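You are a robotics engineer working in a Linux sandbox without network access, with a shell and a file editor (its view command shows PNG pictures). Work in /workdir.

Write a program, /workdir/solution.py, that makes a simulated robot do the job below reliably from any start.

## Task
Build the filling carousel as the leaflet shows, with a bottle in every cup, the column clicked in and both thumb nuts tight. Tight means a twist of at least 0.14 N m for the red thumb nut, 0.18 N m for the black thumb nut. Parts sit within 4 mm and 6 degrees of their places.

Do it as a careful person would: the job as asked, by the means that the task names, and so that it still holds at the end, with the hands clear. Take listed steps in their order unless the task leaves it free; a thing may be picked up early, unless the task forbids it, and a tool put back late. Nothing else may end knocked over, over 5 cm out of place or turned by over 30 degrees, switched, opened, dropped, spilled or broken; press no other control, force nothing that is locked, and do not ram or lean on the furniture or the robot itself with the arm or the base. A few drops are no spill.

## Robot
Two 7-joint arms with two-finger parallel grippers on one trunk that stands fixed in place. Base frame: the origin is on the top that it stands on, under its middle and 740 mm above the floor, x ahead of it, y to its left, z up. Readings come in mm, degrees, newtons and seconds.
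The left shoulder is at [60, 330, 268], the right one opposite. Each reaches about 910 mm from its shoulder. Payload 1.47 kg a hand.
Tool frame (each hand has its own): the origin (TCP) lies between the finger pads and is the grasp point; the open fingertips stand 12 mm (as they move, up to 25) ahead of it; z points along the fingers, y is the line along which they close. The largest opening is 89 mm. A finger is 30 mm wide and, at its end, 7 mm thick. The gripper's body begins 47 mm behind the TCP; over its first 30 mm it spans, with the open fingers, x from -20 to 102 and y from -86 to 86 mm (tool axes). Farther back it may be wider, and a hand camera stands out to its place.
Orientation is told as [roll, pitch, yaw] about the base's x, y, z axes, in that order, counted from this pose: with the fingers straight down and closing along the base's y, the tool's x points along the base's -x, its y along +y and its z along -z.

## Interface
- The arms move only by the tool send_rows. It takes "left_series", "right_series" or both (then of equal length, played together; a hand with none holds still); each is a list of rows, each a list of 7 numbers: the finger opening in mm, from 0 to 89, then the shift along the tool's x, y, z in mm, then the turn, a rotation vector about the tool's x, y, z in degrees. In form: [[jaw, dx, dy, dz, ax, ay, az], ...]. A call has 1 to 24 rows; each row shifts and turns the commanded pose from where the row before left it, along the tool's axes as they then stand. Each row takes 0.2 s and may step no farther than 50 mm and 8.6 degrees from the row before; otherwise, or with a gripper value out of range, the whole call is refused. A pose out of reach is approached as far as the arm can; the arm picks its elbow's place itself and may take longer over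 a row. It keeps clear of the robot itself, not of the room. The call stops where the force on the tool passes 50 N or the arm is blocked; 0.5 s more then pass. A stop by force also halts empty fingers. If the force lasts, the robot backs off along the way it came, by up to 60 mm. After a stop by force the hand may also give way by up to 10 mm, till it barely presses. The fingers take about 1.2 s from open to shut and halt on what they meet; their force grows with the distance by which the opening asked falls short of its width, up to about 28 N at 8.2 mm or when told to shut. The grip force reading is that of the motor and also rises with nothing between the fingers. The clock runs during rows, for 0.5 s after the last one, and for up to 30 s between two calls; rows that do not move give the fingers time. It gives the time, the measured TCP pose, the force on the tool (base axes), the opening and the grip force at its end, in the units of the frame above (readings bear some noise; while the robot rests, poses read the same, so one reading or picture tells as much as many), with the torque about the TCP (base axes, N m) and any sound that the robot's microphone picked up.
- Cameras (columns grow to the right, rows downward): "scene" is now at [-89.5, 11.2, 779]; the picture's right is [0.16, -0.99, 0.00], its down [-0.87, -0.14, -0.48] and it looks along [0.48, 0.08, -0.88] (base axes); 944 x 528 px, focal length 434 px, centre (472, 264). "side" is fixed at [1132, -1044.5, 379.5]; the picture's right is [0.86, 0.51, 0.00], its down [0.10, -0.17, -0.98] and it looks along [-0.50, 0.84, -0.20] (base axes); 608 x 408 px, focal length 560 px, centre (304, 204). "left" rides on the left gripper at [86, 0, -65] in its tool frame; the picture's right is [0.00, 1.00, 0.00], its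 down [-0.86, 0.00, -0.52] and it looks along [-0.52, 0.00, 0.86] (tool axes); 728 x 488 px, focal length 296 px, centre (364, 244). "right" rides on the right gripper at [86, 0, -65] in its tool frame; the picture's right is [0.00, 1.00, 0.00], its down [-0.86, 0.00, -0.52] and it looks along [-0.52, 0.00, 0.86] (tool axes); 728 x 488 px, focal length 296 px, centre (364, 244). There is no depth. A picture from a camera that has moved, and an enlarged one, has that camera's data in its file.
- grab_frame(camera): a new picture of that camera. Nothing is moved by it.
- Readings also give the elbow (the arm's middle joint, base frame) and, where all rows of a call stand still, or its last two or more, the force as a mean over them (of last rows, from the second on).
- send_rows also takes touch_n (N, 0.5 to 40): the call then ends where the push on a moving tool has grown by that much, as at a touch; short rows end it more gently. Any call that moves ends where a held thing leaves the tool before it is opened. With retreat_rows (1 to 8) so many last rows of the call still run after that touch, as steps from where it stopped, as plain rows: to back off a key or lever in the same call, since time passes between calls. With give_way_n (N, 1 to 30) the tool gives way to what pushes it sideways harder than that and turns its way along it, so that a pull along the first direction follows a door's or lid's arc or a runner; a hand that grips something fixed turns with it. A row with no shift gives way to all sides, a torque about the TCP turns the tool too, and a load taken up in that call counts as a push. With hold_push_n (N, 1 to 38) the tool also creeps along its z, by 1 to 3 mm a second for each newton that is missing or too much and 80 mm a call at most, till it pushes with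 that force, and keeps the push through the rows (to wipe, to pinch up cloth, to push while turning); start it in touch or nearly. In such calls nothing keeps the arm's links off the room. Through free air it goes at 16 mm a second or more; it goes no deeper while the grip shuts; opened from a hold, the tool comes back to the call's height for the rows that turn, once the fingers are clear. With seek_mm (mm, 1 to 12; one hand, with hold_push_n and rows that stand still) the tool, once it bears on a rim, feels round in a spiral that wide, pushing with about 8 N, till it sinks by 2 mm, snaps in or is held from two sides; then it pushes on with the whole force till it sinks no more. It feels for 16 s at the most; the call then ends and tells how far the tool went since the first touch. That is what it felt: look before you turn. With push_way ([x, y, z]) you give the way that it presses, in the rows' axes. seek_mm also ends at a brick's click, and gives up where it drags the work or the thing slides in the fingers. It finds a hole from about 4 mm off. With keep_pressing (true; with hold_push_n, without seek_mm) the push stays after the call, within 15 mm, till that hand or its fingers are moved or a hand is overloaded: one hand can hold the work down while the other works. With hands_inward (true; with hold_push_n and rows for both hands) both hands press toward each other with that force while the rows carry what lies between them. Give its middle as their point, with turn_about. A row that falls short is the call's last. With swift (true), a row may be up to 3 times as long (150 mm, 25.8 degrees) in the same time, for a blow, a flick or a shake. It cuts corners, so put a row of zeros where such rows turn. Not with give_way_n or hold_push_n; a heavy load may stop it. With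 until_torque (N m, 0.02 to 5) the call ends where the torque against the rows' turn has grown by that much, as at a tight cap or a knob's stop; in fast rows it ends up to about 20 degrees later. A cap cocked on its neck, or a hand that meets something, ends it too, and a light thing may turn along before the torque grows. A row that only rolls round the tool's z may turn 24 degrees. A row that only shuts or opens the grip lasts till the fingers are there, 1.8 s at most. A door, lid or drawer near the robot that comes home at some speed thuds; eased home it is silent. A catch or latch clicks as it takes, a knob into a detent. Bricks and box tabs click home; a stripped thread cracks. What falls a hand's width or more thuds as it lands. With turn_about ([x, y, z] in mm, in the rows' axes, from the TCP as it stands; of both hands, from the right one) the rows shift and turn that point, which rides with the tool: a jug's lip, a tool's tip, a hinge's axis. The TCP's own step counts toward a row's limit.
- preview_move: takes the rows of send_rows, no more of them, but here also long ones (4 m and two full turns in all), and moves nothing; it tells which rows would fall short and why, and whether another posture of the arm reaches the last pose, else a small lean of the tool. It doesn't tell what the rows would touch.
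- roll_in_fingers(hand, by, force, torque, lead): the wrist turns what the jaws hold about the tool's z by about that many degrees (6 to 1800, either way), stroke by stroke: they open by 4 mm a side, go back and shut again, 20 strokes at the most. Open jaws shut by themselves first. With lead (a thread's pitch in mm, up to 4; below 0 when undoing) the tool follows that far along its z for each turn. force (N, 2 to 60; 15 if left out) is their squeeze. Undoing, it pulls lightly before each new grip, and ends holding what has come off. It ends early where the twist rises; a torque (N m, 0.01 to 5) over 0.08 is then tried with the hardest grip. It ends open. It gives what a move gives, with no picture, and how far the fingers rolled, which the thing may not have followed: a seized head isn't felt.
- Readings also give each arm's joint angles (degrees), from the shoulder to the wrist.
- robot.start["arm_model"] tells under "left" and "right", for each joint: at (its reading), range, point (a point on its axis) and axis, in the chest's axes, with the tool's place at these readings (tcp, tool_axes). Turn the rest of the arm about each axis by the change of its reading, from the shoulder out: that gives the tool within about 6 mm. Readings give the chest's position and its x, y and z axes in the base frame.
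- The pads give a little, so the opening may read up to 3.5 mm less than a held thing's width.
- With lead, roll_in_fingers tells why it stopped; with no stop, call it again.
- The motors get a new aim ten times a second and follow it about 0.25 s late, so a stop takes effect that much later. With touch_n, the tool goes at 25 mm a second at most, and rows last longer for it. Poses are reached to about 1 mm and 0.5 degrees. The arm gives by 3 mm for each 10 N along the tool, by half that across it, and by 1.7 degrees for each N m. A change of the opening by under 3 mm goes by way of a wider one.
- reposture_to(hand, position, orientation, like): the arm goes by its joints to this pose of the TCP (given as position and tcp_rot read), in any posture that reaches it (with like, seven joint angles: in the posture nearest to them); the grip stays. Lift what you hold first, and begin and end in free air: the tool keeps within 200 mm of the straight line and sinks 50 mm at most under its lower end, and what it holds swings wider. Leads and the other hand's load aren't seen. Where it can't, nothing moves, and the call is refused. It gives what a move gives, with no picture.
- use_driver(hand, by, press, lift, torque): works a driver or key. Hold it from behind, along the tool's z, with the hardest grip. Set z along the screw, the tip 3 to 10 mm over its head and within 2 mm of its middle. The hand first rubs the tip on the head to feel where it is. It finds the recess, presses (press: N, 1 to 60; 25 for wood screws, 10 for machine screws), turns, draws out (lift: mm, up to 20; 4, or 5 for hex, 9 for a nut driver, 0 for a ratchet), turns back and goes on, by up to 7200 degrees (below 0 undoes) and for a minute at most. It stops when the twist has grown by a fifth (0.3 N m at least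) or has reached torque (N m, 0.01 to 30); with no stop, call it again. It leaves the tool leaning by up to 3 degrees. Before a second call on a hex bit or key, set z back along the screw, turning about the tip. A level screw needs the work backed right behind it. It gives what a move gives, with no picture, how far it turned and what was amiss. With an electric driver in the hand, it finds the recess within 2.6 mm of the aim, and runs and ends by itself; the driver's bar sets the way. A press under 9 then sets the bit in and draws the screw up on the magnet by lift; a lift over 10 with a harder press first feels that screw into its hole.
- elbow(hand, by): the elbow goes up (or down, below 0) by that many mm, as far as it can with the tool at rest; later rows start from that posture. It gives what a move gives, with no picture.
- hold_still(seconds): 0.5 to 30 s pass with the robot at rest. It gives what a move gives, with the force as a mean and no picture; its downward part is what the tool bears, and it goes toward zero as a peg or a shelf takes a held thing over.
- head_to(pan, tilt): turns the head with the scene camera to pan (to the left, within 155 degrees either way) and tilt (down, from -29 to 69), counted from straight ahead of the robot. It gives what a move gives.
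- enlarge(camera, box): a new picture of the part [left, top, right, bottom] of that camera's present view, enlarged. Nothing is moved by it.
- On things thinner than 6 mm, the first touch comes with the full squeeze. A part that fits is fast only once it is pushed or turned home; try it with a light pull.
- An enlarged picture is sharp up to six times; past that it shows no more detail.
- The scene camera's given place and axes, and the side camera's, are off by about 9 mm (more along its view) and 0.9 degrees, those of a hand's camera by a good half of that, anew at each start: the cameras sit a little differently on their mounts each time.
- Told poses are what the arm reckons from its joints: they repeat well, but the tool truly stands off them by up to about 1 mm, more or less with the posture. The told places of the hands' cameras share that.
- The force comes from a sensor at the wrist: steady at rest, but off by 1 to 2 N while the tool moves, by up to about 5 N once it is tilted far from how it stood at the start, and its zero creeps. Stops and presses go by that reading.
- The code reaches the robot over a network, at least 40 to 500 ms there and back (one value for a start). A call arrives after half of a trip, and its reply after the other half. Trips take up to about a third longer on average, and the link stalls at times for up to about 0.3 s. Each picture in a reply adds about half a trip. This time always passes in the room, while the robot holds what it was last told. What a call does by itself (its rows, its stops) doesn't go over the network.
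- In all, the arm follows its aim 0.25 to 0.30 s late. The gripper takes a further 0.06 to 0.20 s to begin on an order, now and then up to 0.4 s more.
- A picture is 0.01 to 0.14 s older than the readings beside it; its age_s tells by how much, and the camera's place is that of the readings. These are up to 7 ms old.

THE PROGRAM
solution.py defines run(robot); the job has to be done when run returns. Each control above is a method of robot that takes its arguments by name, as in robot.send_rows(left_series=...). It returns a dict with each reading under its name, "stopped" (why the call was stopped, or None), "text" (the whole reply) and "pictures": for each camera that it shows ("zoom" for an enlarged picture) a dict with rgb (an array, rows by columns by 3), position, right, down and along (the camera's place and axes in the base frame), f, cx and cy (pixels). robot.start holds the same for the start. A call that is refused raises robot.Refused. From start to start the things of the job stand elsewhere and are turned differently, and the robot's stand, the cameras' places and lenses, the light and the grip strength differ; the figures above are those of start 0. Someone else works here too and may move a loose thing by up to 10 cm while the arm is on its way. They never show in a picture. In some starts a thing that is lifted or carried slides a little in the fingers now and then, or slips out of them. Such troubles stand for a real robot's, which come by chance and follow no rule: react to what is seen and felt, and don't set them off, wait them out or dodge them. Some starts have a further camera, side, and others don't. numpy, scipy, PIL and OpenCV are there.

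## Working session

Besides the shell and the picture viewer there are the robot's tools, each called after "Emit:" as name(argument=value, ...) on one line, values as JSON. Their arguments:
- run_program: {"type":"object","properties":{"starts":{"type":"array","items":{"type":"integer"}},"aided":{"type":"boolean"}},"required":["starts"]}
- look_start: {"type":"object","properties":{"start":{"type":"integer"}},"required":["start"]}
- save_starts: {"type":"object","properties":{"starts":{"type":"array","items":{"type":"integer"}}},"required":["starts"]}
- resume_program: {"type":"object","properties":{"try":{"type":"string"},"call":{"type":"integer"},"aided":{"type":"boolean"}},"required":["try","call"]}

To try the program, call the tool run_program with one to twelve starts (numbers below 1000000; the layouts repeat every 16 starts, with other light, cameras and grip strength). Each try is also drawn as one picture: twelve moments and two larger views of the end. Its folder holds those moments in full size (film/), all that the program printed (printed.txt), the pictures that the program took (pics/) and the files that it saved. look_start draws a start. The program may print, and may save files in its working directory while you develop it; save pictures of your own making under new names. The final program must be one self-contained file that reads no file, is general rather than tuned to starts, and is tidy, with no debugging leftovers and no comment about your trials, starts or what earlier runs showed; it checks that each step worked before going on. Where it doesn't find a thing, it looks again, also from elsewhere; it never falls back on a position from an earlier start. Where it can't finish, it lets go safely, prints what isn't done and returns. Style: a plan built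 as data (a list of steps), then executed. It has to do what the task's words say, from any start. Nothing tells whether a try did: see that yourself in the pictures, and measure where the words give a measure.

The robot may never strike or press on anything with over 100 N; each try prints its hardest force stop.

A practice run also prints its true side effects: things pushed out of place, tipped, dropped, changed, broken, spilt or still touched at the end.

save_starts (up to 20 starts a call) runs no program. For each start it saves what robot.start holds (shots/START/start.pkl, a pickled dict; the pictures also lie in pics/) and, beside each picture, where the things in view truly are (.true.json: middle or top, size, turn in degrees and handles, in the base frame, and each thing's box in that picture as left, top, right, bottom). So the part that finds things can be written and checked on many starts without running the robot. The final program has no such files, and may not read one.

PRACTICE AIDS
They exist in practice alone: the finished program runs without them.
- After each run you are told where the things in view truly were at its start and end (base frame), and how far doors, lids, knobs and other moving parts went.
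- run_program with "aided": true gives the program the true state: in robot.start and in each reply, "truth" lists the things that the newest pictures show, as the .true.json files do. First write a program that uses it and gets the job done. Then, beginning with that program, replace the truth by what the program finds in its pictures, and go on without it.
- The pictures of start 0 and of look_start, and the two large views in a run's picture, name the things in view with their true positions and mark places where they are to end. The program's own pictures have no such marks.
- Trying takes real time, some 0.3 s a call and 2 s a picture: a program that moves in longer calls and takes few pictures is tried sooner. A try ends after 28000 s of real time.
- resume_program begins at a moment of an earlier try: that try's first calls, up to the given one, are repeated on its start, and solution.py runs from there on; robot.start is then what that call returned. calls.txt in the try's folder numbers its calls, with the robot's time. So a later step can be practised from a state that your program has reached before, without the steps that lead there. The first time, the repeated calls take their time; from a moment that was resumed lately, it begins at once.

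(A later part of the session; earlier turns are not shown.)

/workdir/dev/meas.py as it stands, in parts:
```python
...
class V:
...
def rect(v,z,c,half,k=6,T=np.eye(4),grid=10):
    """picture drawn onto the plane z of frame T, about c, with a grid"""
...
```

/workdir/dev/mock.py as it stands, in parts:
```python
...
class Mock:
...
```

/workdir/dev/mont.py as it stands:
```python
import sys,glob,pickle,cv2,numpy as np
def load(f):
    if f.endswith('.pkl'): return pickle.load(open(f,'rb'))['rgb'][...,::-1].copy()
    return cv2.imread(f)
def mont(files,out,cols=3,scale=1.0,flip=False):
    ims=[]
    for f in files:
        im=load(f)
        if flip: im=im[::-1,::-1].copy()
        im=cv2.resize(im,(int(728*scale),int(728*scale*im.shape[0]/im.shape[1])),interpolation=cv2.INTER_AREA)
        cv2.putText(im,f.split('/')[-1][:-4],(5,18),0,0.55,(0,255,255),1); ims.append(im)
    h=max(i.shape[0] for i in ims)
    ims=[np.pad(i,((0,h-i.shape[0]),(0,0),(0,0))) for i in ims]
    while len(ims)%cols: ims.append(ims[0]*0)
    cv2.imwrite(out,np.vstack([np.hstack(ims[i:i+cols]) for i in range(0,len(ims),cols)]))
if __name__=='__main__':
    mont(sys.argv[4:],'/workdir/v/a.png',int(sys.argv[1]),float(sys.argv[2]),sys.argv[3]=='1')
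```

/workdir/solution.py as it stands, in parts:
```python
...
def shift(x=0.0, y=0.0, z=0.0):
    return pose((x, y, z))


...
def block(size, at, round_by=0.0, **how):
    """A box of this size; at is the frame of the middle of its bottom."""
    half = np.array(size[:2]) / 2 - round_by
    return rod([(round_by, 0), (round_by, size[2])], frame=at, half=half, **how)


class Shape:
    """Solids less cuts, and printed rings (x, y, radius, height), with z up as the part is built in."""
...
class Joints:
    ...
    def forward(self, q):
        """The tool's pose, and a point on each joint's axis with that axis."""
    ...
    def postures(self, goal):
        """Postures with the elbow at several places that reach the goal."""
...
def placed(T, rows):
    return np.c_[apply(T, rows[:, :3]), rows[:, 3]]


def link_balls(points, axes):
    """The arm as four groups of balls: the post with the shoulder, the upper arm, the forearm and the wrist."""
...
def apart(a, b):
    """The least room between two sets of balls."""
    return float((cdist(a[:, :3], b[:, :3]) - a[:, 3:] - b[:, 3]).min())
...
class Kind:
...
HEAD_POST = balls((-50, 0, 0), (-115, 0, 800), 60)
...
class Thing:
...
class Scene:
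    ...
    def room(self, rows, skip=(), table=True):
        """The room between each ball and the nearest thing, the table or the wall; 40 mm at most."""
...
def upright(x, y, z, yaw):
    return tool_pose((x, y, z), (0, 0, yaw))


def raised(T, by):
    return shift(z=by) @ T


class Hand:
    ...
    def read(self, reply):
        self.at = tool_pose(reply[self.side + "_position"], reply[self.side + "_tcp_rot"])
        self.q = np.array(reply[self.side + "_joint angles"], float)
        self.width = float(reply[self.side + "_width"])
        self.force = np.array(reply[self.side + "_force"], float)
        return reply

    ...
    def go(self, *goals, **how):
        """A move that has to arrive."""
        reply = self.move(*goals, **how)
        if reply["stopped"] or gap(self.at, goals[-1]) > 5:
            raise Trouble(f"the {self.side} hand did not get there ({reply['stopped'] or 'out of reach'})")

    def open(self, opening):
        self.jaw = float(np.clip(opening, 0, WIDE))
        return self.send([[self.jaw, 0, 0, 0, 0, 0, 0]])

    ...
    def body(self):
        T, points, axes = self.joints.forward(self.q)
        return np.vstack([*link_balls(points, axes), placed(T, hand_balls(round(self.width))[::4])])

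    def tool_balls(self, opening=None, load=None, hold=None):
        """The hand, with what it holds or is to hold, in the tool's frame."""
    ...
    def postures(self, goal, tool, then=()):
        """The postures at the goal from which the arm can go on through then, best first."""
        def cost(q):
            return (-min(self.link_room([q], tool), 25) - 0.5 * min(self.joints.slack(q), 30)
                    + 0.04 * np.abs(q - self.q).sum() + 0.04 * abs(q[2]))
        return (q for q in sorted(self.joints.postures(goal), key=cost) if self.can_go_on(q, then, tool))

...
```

```bash
cd /workdir && cat > dev/dbg1.py <<'E'
import sys,os
G={}; exec(open('/workdir/solution.py').read(),G); globals().update(G)
sys.path.insert(0,'/workdir/dev'); from mock import Mock
np.set_printoptions(precision=1,suppress=True,linewidth=150)
n=int(sys.argv[1]); robot=Mock(G,n)
scene=Scene(); L,R=Hand(robot,'left',scene),Hand(robot,'right',scene); L.other,R.other=R,L
scene.things.append(Thing(Kind('x',Shape(block((230,520,275),shift(190,0,0)),step=20)),np.eye(4)))
scene.things.append(Thing(Kind('x',Shape(block((600,1200,100),shift(400,0,0)),step=40)),np.eye(4)))
print(R.joints.low,R.joints.high)
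def parts(h,q):
    tool=h.tool_balls()
    fixed = np.vstack([h.other.body(), HEAD_POST])
    T, points, axes = h.joints.forward(q)
    post, upper, fore, wrist = link_balls(points, axes); hand=placed(T,tool)
    return np.array([apart(np.vstack([upper, fore, wrist, hand]), fixed) - 15,apart(np.vstack([fore, wrist, hand]), post), apart(np.vstack([wrist, hand]), upper),apart(hand, fore),scene.room(np.vstack([upper,fore,wrist])).min()-6,scene.room(hand).min()])
for h in (L,R): h.go(raised(h.at,max(340-h.at[2,3],5))); print(h.side,h.at[:3,3],h.q,parts(h,h.q))
for h,goal in [(R,upright(400,-470,300,-90)),(L,upright(360,330,340,0)),(L,upright(400,230,340,90)),(L,upright(340,450,340,180)),(L,upright(400,430,340,270))]:
    print(goal[:3,3])
    for q in h.joints.postures(goal): print(q,parts(h,q))
E
OMP_NUM_THREADS=1 python3 dev/dbg1.py 0
```

```text
[-175. -116. -175.   -3. -175.  -95. -175.] [175. 118. 175. 181. 175. 178. 175.]
left [347.  305.8 340.1] [  61.9  -50.2  -34.6  129.3  -26.    94.9 -144.4] [186.  169.6 195.9  62.7  32.1  40. ]
right [ 664.6 -330.   339.8] [ -30.    39.    56.4   57.2  -31.9   97.4 -165. ] [196.7 282.5 242.2  60.7 -41.   40. ]
[ 400. -470.  300.]
[ -22.4  -21.5    0.   126.4    0.    75.2 -112.4] [161.5 238.8 245.2  72.4 -45.   40. ]
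[ -58.9  -25.5   30.   126.1   12.8   76.8 -124.4] [122.2 216.6 222.6  71.7 -22.6  40. ]
[ 20.7 -27.3 -35.  125.9 -15.6  77.6 -97.8] [166.8 239.9 244.   71.4 -12.5  40. ]
[  14.1  -25.5  -30.   126.   -12.7   76.8 -100.5] [165.1 239.5 244.2  71.8 -20.2  40. ]
[360. 330. 340.]
[-45.5 -42.6  30.  128.6  19.8  89.9 157.5] [ 44.4 147.2 153.2  65.7 -36.8  40. ]
[  55.3  -46.9  -35.   128.   -24.8   92.9 -151.6] [180.6 179.6 202.   64.   25.6  40. ]
[  45.5  -42.6  -30.   128.6  -19.8   89.9 -157.5] [174.  179.5 204.5  65.7  15.4  40. ]
[400. 230. 340.]
[ 16.4 -24.    0.  121.9   0.   82.2 -73.6] [166.4 241.8 245.1  69.6 -17.4  40. ]
[-23.  -28.9  30.  121.5  14.1  84.2 -87.6] [108.6 206.8 212.8  68.6 -44.5  40. ]
[ 63.3 -31.1 -35.  121.2 -17.3  85.3 -56.3] [187.3 241.8 243.8  68.   33.4  40. ]
[ 55.8 -28.9 -30.  121.5 -14.   84.2 -59.6] [181.  241.6 244.1  68.6  26.1  40. ]
[340. 450. 340.]
[-23.2 -33.8   0.  129.    0.   84.8 -23.2] [124.6 225.5 231.9  68.3 -44.4  40. ]
[-68.  -41.4  30.  128.1  19.3  89.3 -44.9] [ 60.  179.  185.   65.9 -21.9  40. ]
[ 31.2 -45.4 -35.  127.5 -24.1  92.    4.1] [168.1 226.8 243.3  64.4  -0.4  40. ]
[ 21.6 -41.4 -30.  128.1 -19.3  89.3  -1.5] [167.  226.7 243.6  65.9 -11.3  40. ]
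[400. 430. 340.]
[-16.4 -24.1   0.  121.9  -0.   82.1  73.6] [156.5 241.8 245.1  69.7 -47.1  40. ]
[-55.8 -28.9  30.  121.5  14.   84.2  59.5] [109.8 212.6 218.6  68.6 -26.1  40. ]
[ 30.5 -31.2 -35.  121.2 -17.4  85.3  91. ] [168.  241.7 243.8  68.1  -1.2  40. ]
[ 23.  -28.9 -30.  121.5 -14.1  84.2  87.6] [167.  241.7 244.1  68.7  -9.7  40. ]
```

```bash
cd /workdir && python3 dev/mont.py 2 1.0 0 shots/{1,2,3,4,5,6,7,8}/pics/000_scene.png && cp v/a.png v/b.png && python3 dev/mont.py 2 1.0 0 shots/{9,10,11,12,13,14,15,0}/pics/000_scene.png
```

```text
(no output)
```

View /workdir/v/b.png

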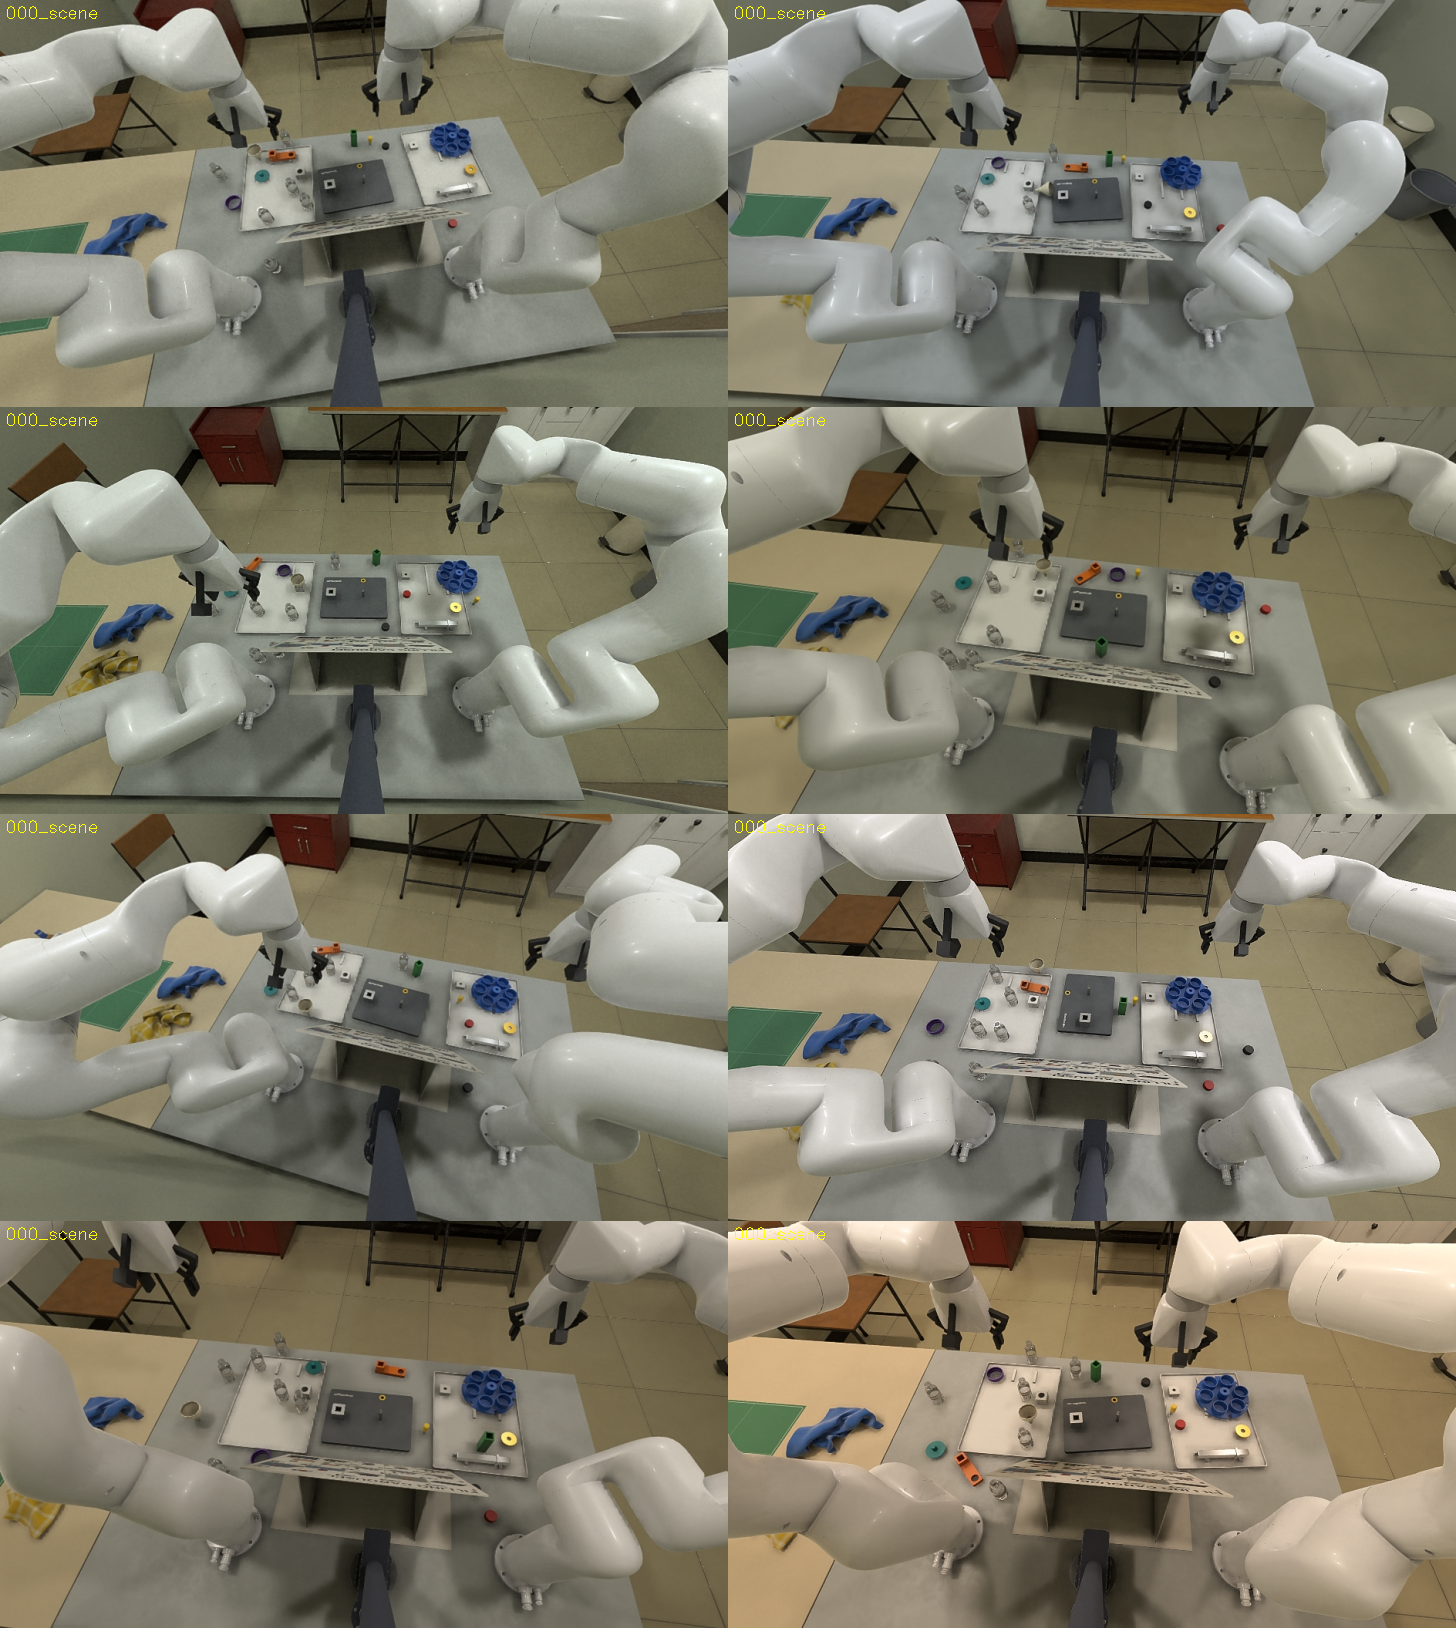

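View /workdir/v/a.png

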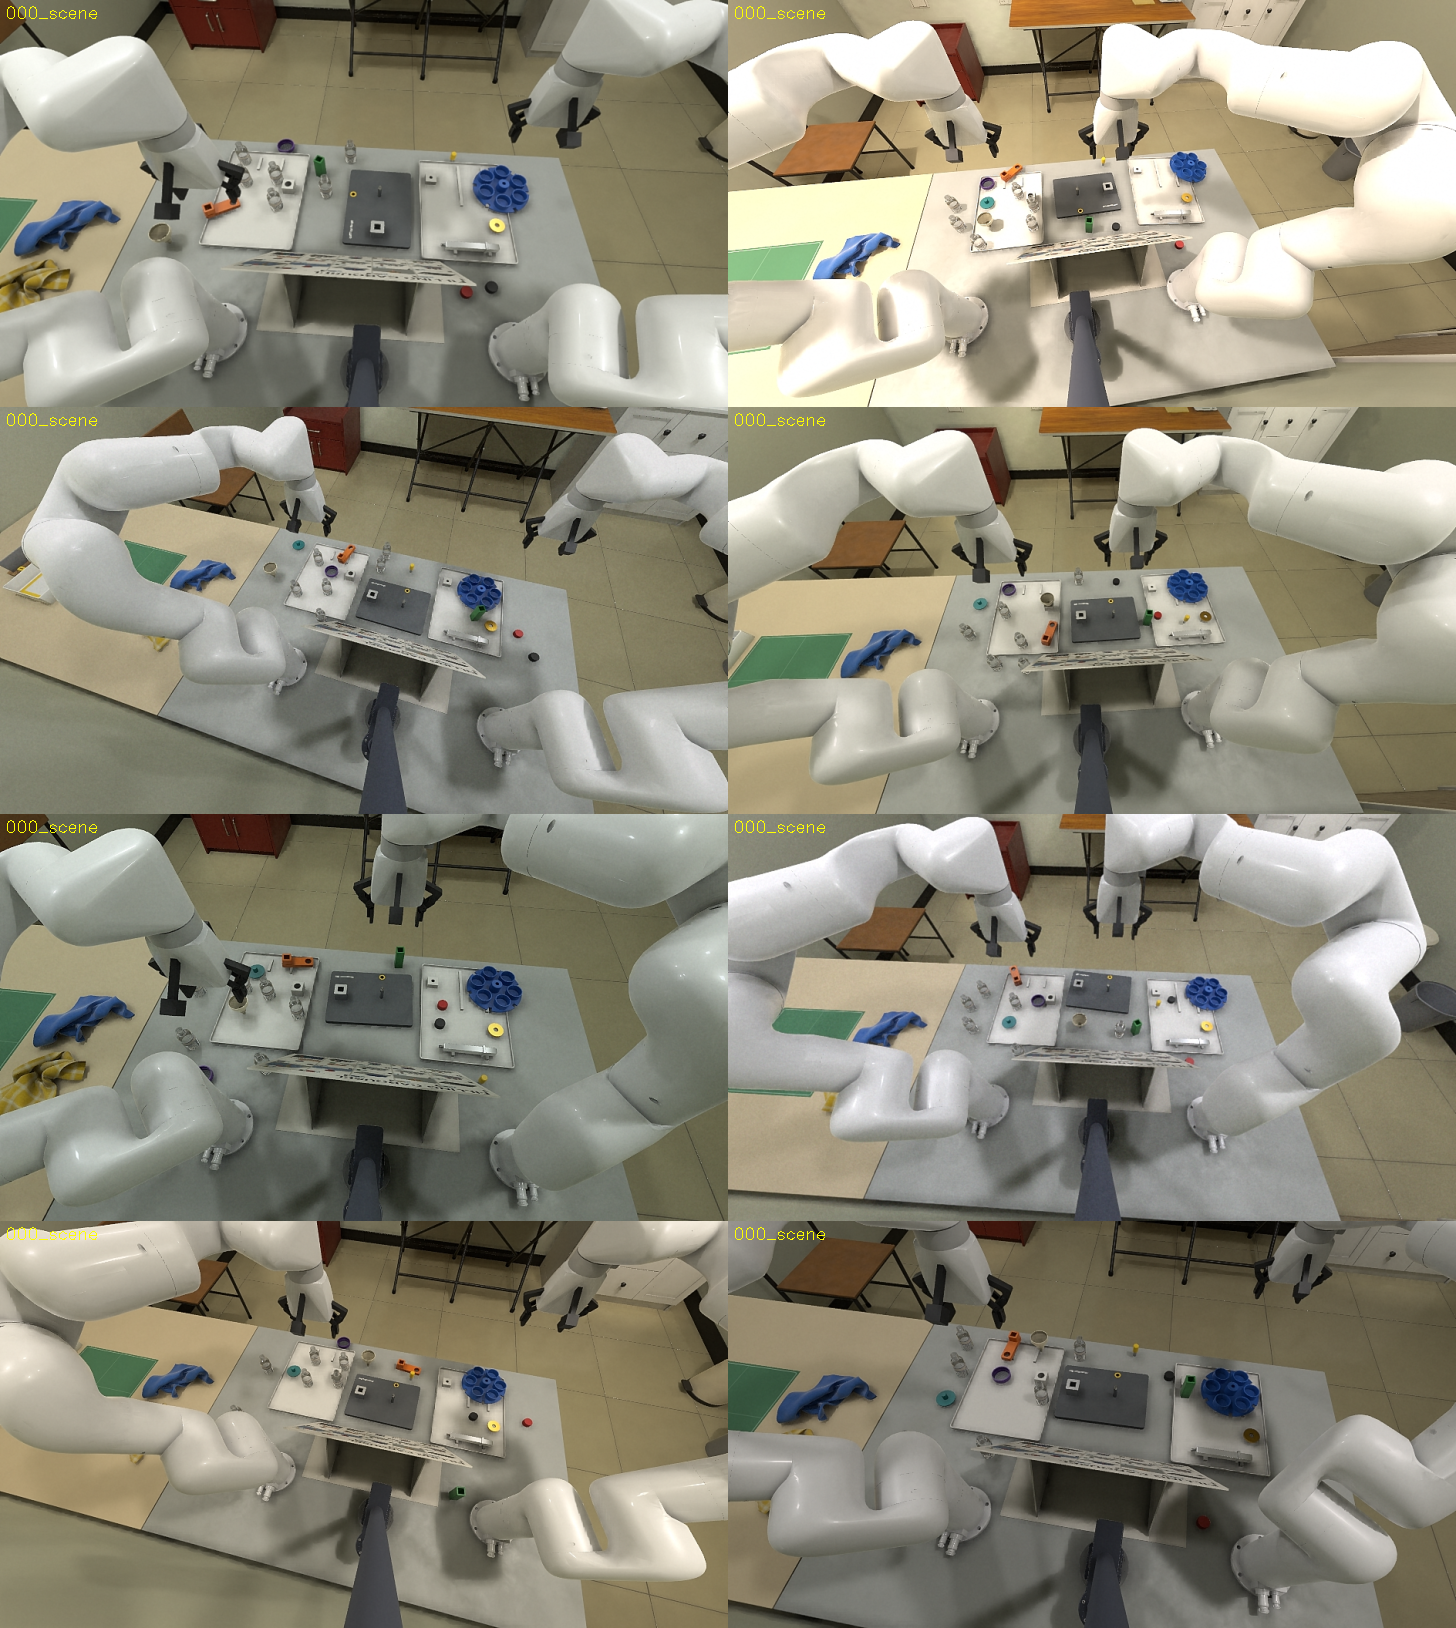

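```bash
cd /workdir && cat dev/m2.py && ls runs/005_start0/*.pkl && python3 dev/mont.py 5 0.42 1 runs/005_start0/*.pkl && python3 - <<'E'
import json
for n in range(16):
    T={}
    for c in ('scene','left','right','side'):
        try: d=json.load(open(f'/workdir/shots/{n}/pics/000_{c}.true.json'))
        except: continue
        for t in d['things']: T[t['name']]=t
    print(n,[(k[:6],T[k]['centre'],T[k]['yaw']) for k in ('thrust ring','square column','carousel base','turntable') if k in T])
E
```

```text
exec(open('/workdir/dev/meas.py').read())
M=dict(right=np.array([-2.99, 4.47, 0.43, -0.19, 0.4, 0.38]),left=np.array([-2.95, 3.29, -4.22, -0.48, 0.42, 0.06]))
vs=[V(f,M['left' if 'left' in f else 'right']) for f in sorted(glob.glob('/workdir/runs/005_start0/*.pkl'))]
fl=lambda x,y:(727-x,487-y)
def tri(l):
    A=sum(np.eye(3)-np.outer(v.ray(u),v.ray(u)) for v,u in l); b=sum((np.eye(3)-np.outer(v.ray(u),v.ray(u)))@v.eye for v,u in l); return np.linalg.solve(A,b)
runs/005_start0/001_right_cal.pkl
runs/005_start0/002_right_cal.pkl
runs/005_start0/003_right_cal.pkl
runs/005_start0/004_right_cal.pkl
runs/005_start0/005_right_cal.pkl
runs/005_start0/006_right_cal.pkl
runs/005_start0/007_right_cal.pkl
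runs/005_start0/008_right_cal.pkl
runs/005_start0/009_right_cal.pkl
runs/005_start0/010_right_stud.pkl
runs/005_start0/011_right_socket.pkl
runs/005_start0/012_right_stud.pkl
runs/005_start0/013_right_socket.pkl
runs/005_start0/014_right_tt.pkl
runs/005_start0/015_right_tt.pkl
runs/005_start0/016_right_ring.pkl
runs/005_start0/017_right_ring.pkl
runs/005_start0/018_right_col.pkl
runs/005_start0/019_right_col.pkl
runs/005_start0/020_right_blk.pkl
runs/005_start0/021_right_blk.pkl
runs/005_start0/022_right_tube.pkl
runs/005_start0/023_right_tube.pkl
runs/005_start0/024_left_cal.pkl
runs/005_start0/025_left_cal.pkl
runs/005_start0/026_left_cal.pkl
runs/005_start0/027_left_cal.pkl
runs/005_start0/028_left_cal.pkl
runs/005_start0/029_left_cal.pkl
runs/005_start0/030_left_cal.pkl
runs/005_start0/031_left_cal.pkl
runs/005_start0/032_left_cal.pkl
runs/005_start0/033_left_arm.pkl
runs/005_start0/034_left_arm.pkl
runs/005_start0/035_left_fun.pkl
runs/005_start0/036_left_fun.pkl
runs/005_start0/037_left_str.pkl
runs/005_start0/038_left_str.pkl
runs/005_start0/039_left_lid.pkl
runs/005_start0/040_left_lid.pkl
runs/005_start0/041_left_bot.pkl
runs/005_start0/042_left_bot.pkl
0 [('thrust', [370.0, -327.0, 16.0], 90.0), ('square', [300.0, -247.0, 22.0], -70.0), ('carous', [433.0, 65.0, 30.0], 91.0), ('turnta', [500.0, -277.0, 27.0], 90.0)]
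1 [('thrust', [389.0, -453.0, 16.0], 93.0), ('square', [314.0, -377.0, 22.0], -7.0), ('carous', [386.0, -39.0, 30.0], 94.0), ('turnta', [530.0, -422.0, 27.0], -75.0)]
2 [('thrust', [376.0, -328.0, 16.0], 90.0), ('square', [307.0, -248.0, 22.0], 118.0), ('carous', [416.0, 29.0, 30.0], 97.0), ('turnta', [552.0, -321.0, 27.0], -81.0)]
3 [('thrust', [370.0, -327.0, 16.0], 90.0), ('square', [300.0, -247.0, 22.0], 70.0), ('carous', [415.0, 38.0, 30.0], 90.0), ('turnta', [510.0, -357.0, 27.0], -86.0)]
4 [('thrust', [390.0, -336.0, 16.0], 88.0), ('square', [322.0, -254.0, 22.0], -76.0), ('carous', [415.0, 38.0, 30.0], 90.0), ('turnta', [546.0, -295.0, 27.0], 156.0)]
5 [('thrust', [382.0, -348.0, 16.0], 91.0), ('square', [311.0, -269.0, 22.0], -60.0), ('carous', [377.0, 51.0, 30.0], 86.0), ('turnta', [511.0, -295.0, 27.0], 91.0)]
6 [('thrust', [370.0, -327.0, 16.0], 90.0), ('square', [300.0, -247.0, 22.0], -77.0), ('carous', [478.0, 54.0, 30.0], 179.0), ('turnta', [531.0, -290.0, 27.0], -149.0)]
7 [('thrust', [370.0, -327.0, 16.0], 90.0), ('square', [300.0, -247.0, 22.0], -48.0), ('carous', [392.0, 52.0, 30.0], 90.0), ('turnta', [524.0, -286.0, 27.0], -18.0)]
8 [('thrust', [396.0, -380.0, 16.0], 97.0), ('square', [317.0, -308.0, 22.0], -41.0), ('carous', [393.0, 0.0, 30.0], 99.0), ('turnta', [512.0, -337.0, 27.0], -78.0)]
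9 [('thrust', [370.0, -327.0, 16.0], 90.0), ('square', [300.0, -247.0, 22.0], 62.0), ('carous', [412.0, -13.0, 30.0], 179.0), ('turnta', [491.0, -356.0, 27.0], 173.0)]
10 [('thrust', [383.0, -439.0, 16.0], 85.0), ('square', [320.0, -353.0, 22.0], 71.0), ('carous', [451.0, -63.0, 30.0], -88.0), ('turnta', [531.0, -499.0, 26.0], 26.0)]
11 [('thrust', [386.0, -287.0, 16.0], 89.0), ('square', [317.0, -205.0, 22.0], -45.0), ('carous', [377.0, 53.0, 30.0], 88.0), ('turnta', [516.0, -238.0, 27.0], 89.0)]
12 [('thrust', [385.0, -427.0, 16.0], 92.0), ('square', [312.0, -349.0, 22.0], -37.0), ('carous', [394.0, -60.0, 30.0], 92.0), ('turnta', [526.0, -395.0, 27.0], -112.0)]
13 [('thrust', [379.0, -311.0, 16.0], 90.0), ('square', [310.0, -230.0, 22.0], 40.0), ('carous', [453.0, 34.0, 30.0], 93.0), ('turnta', [517.0, -321.0, 27.0], 75.0)]
14 [('thrust', [370.0, -377.0, 16.0], 90.0), ('square', [300.0, -297.0, 22.0], 81.0), ('carous', [512.0, 10.0, 30.0], 85.0), ('turnta', [519.0, -402.0, 27.0], 84.0)]
15 [('thrust', [370.0, -327.0, 16.0], 90.0), ('square', [300.0, -247.0, 22.0], -73.0), ('carous', [388.0, 53.0, 30.0], 89.0), ('turnta', [533.0, -290.0, 27.0], 30.0)]
```

View /workdir/v/a.png

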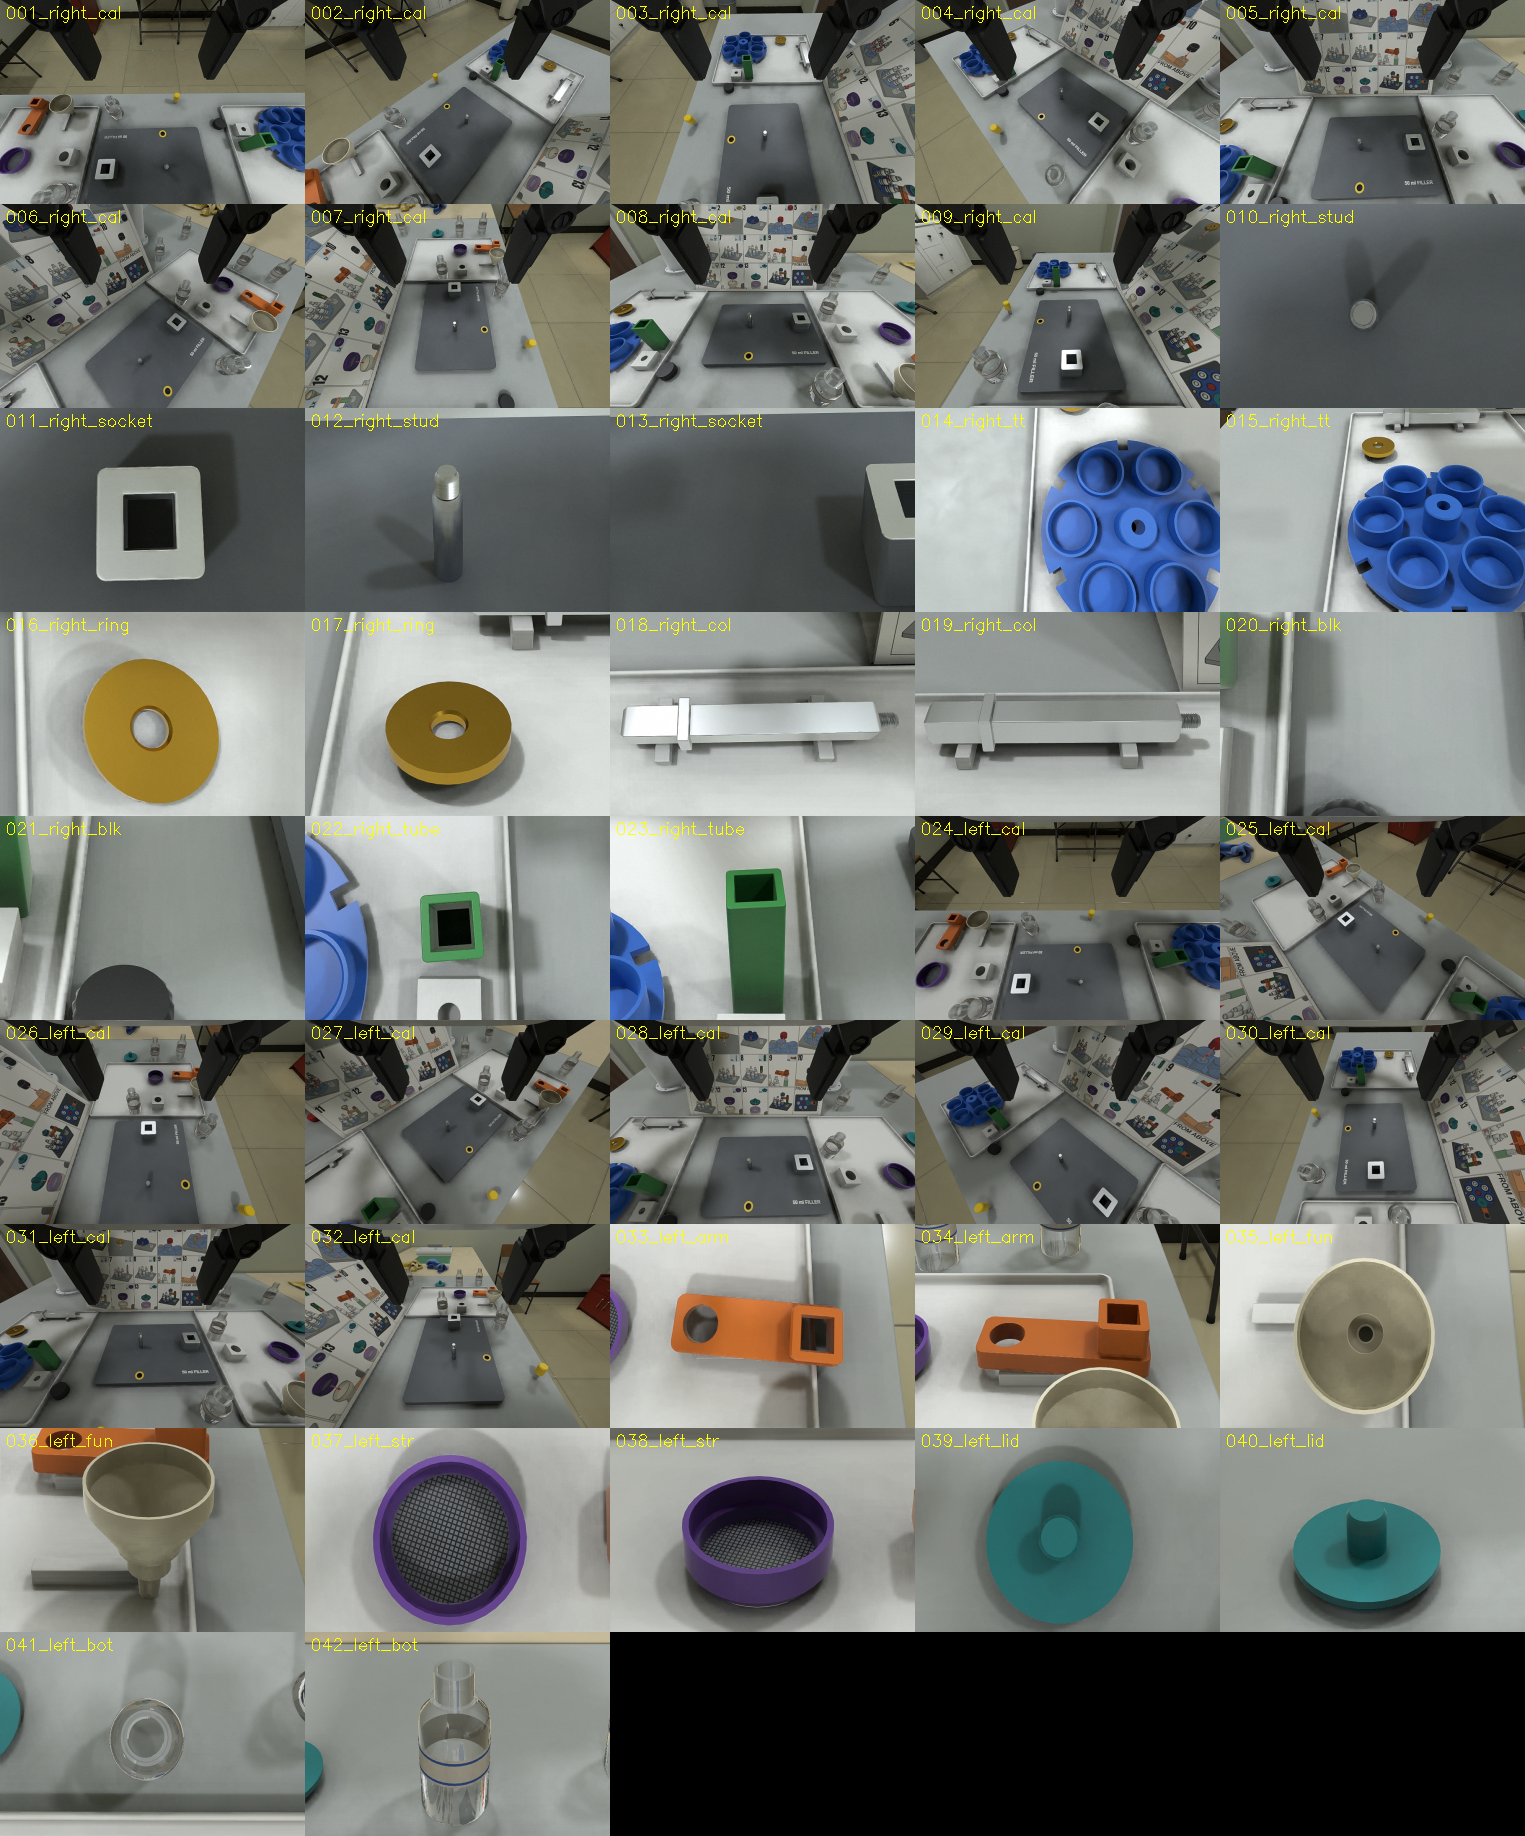

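```bash
cd /workdir && cat > dev/m5.py <<'E'
exec(open('/workdir/dev/meas.py').read())
ims=[]
for n in (0,1,10,11):
    s=pickle.load(open(f'/workdir/shots/{n}/start.pkl','rb')); v=V(s['pictures']['scene'])
    ims.append(np.hstack([rect(v,z,(130,0),(190,330),k=1,grid=50) for z in (2,260)]))
cv2.imwrite('/workdir/v/a.png',np.vstack([np.hstack(ims[:2]),np.hstack(ims[2:])]))
E
python3 dev/m5.py
```

```text
(no output)
```

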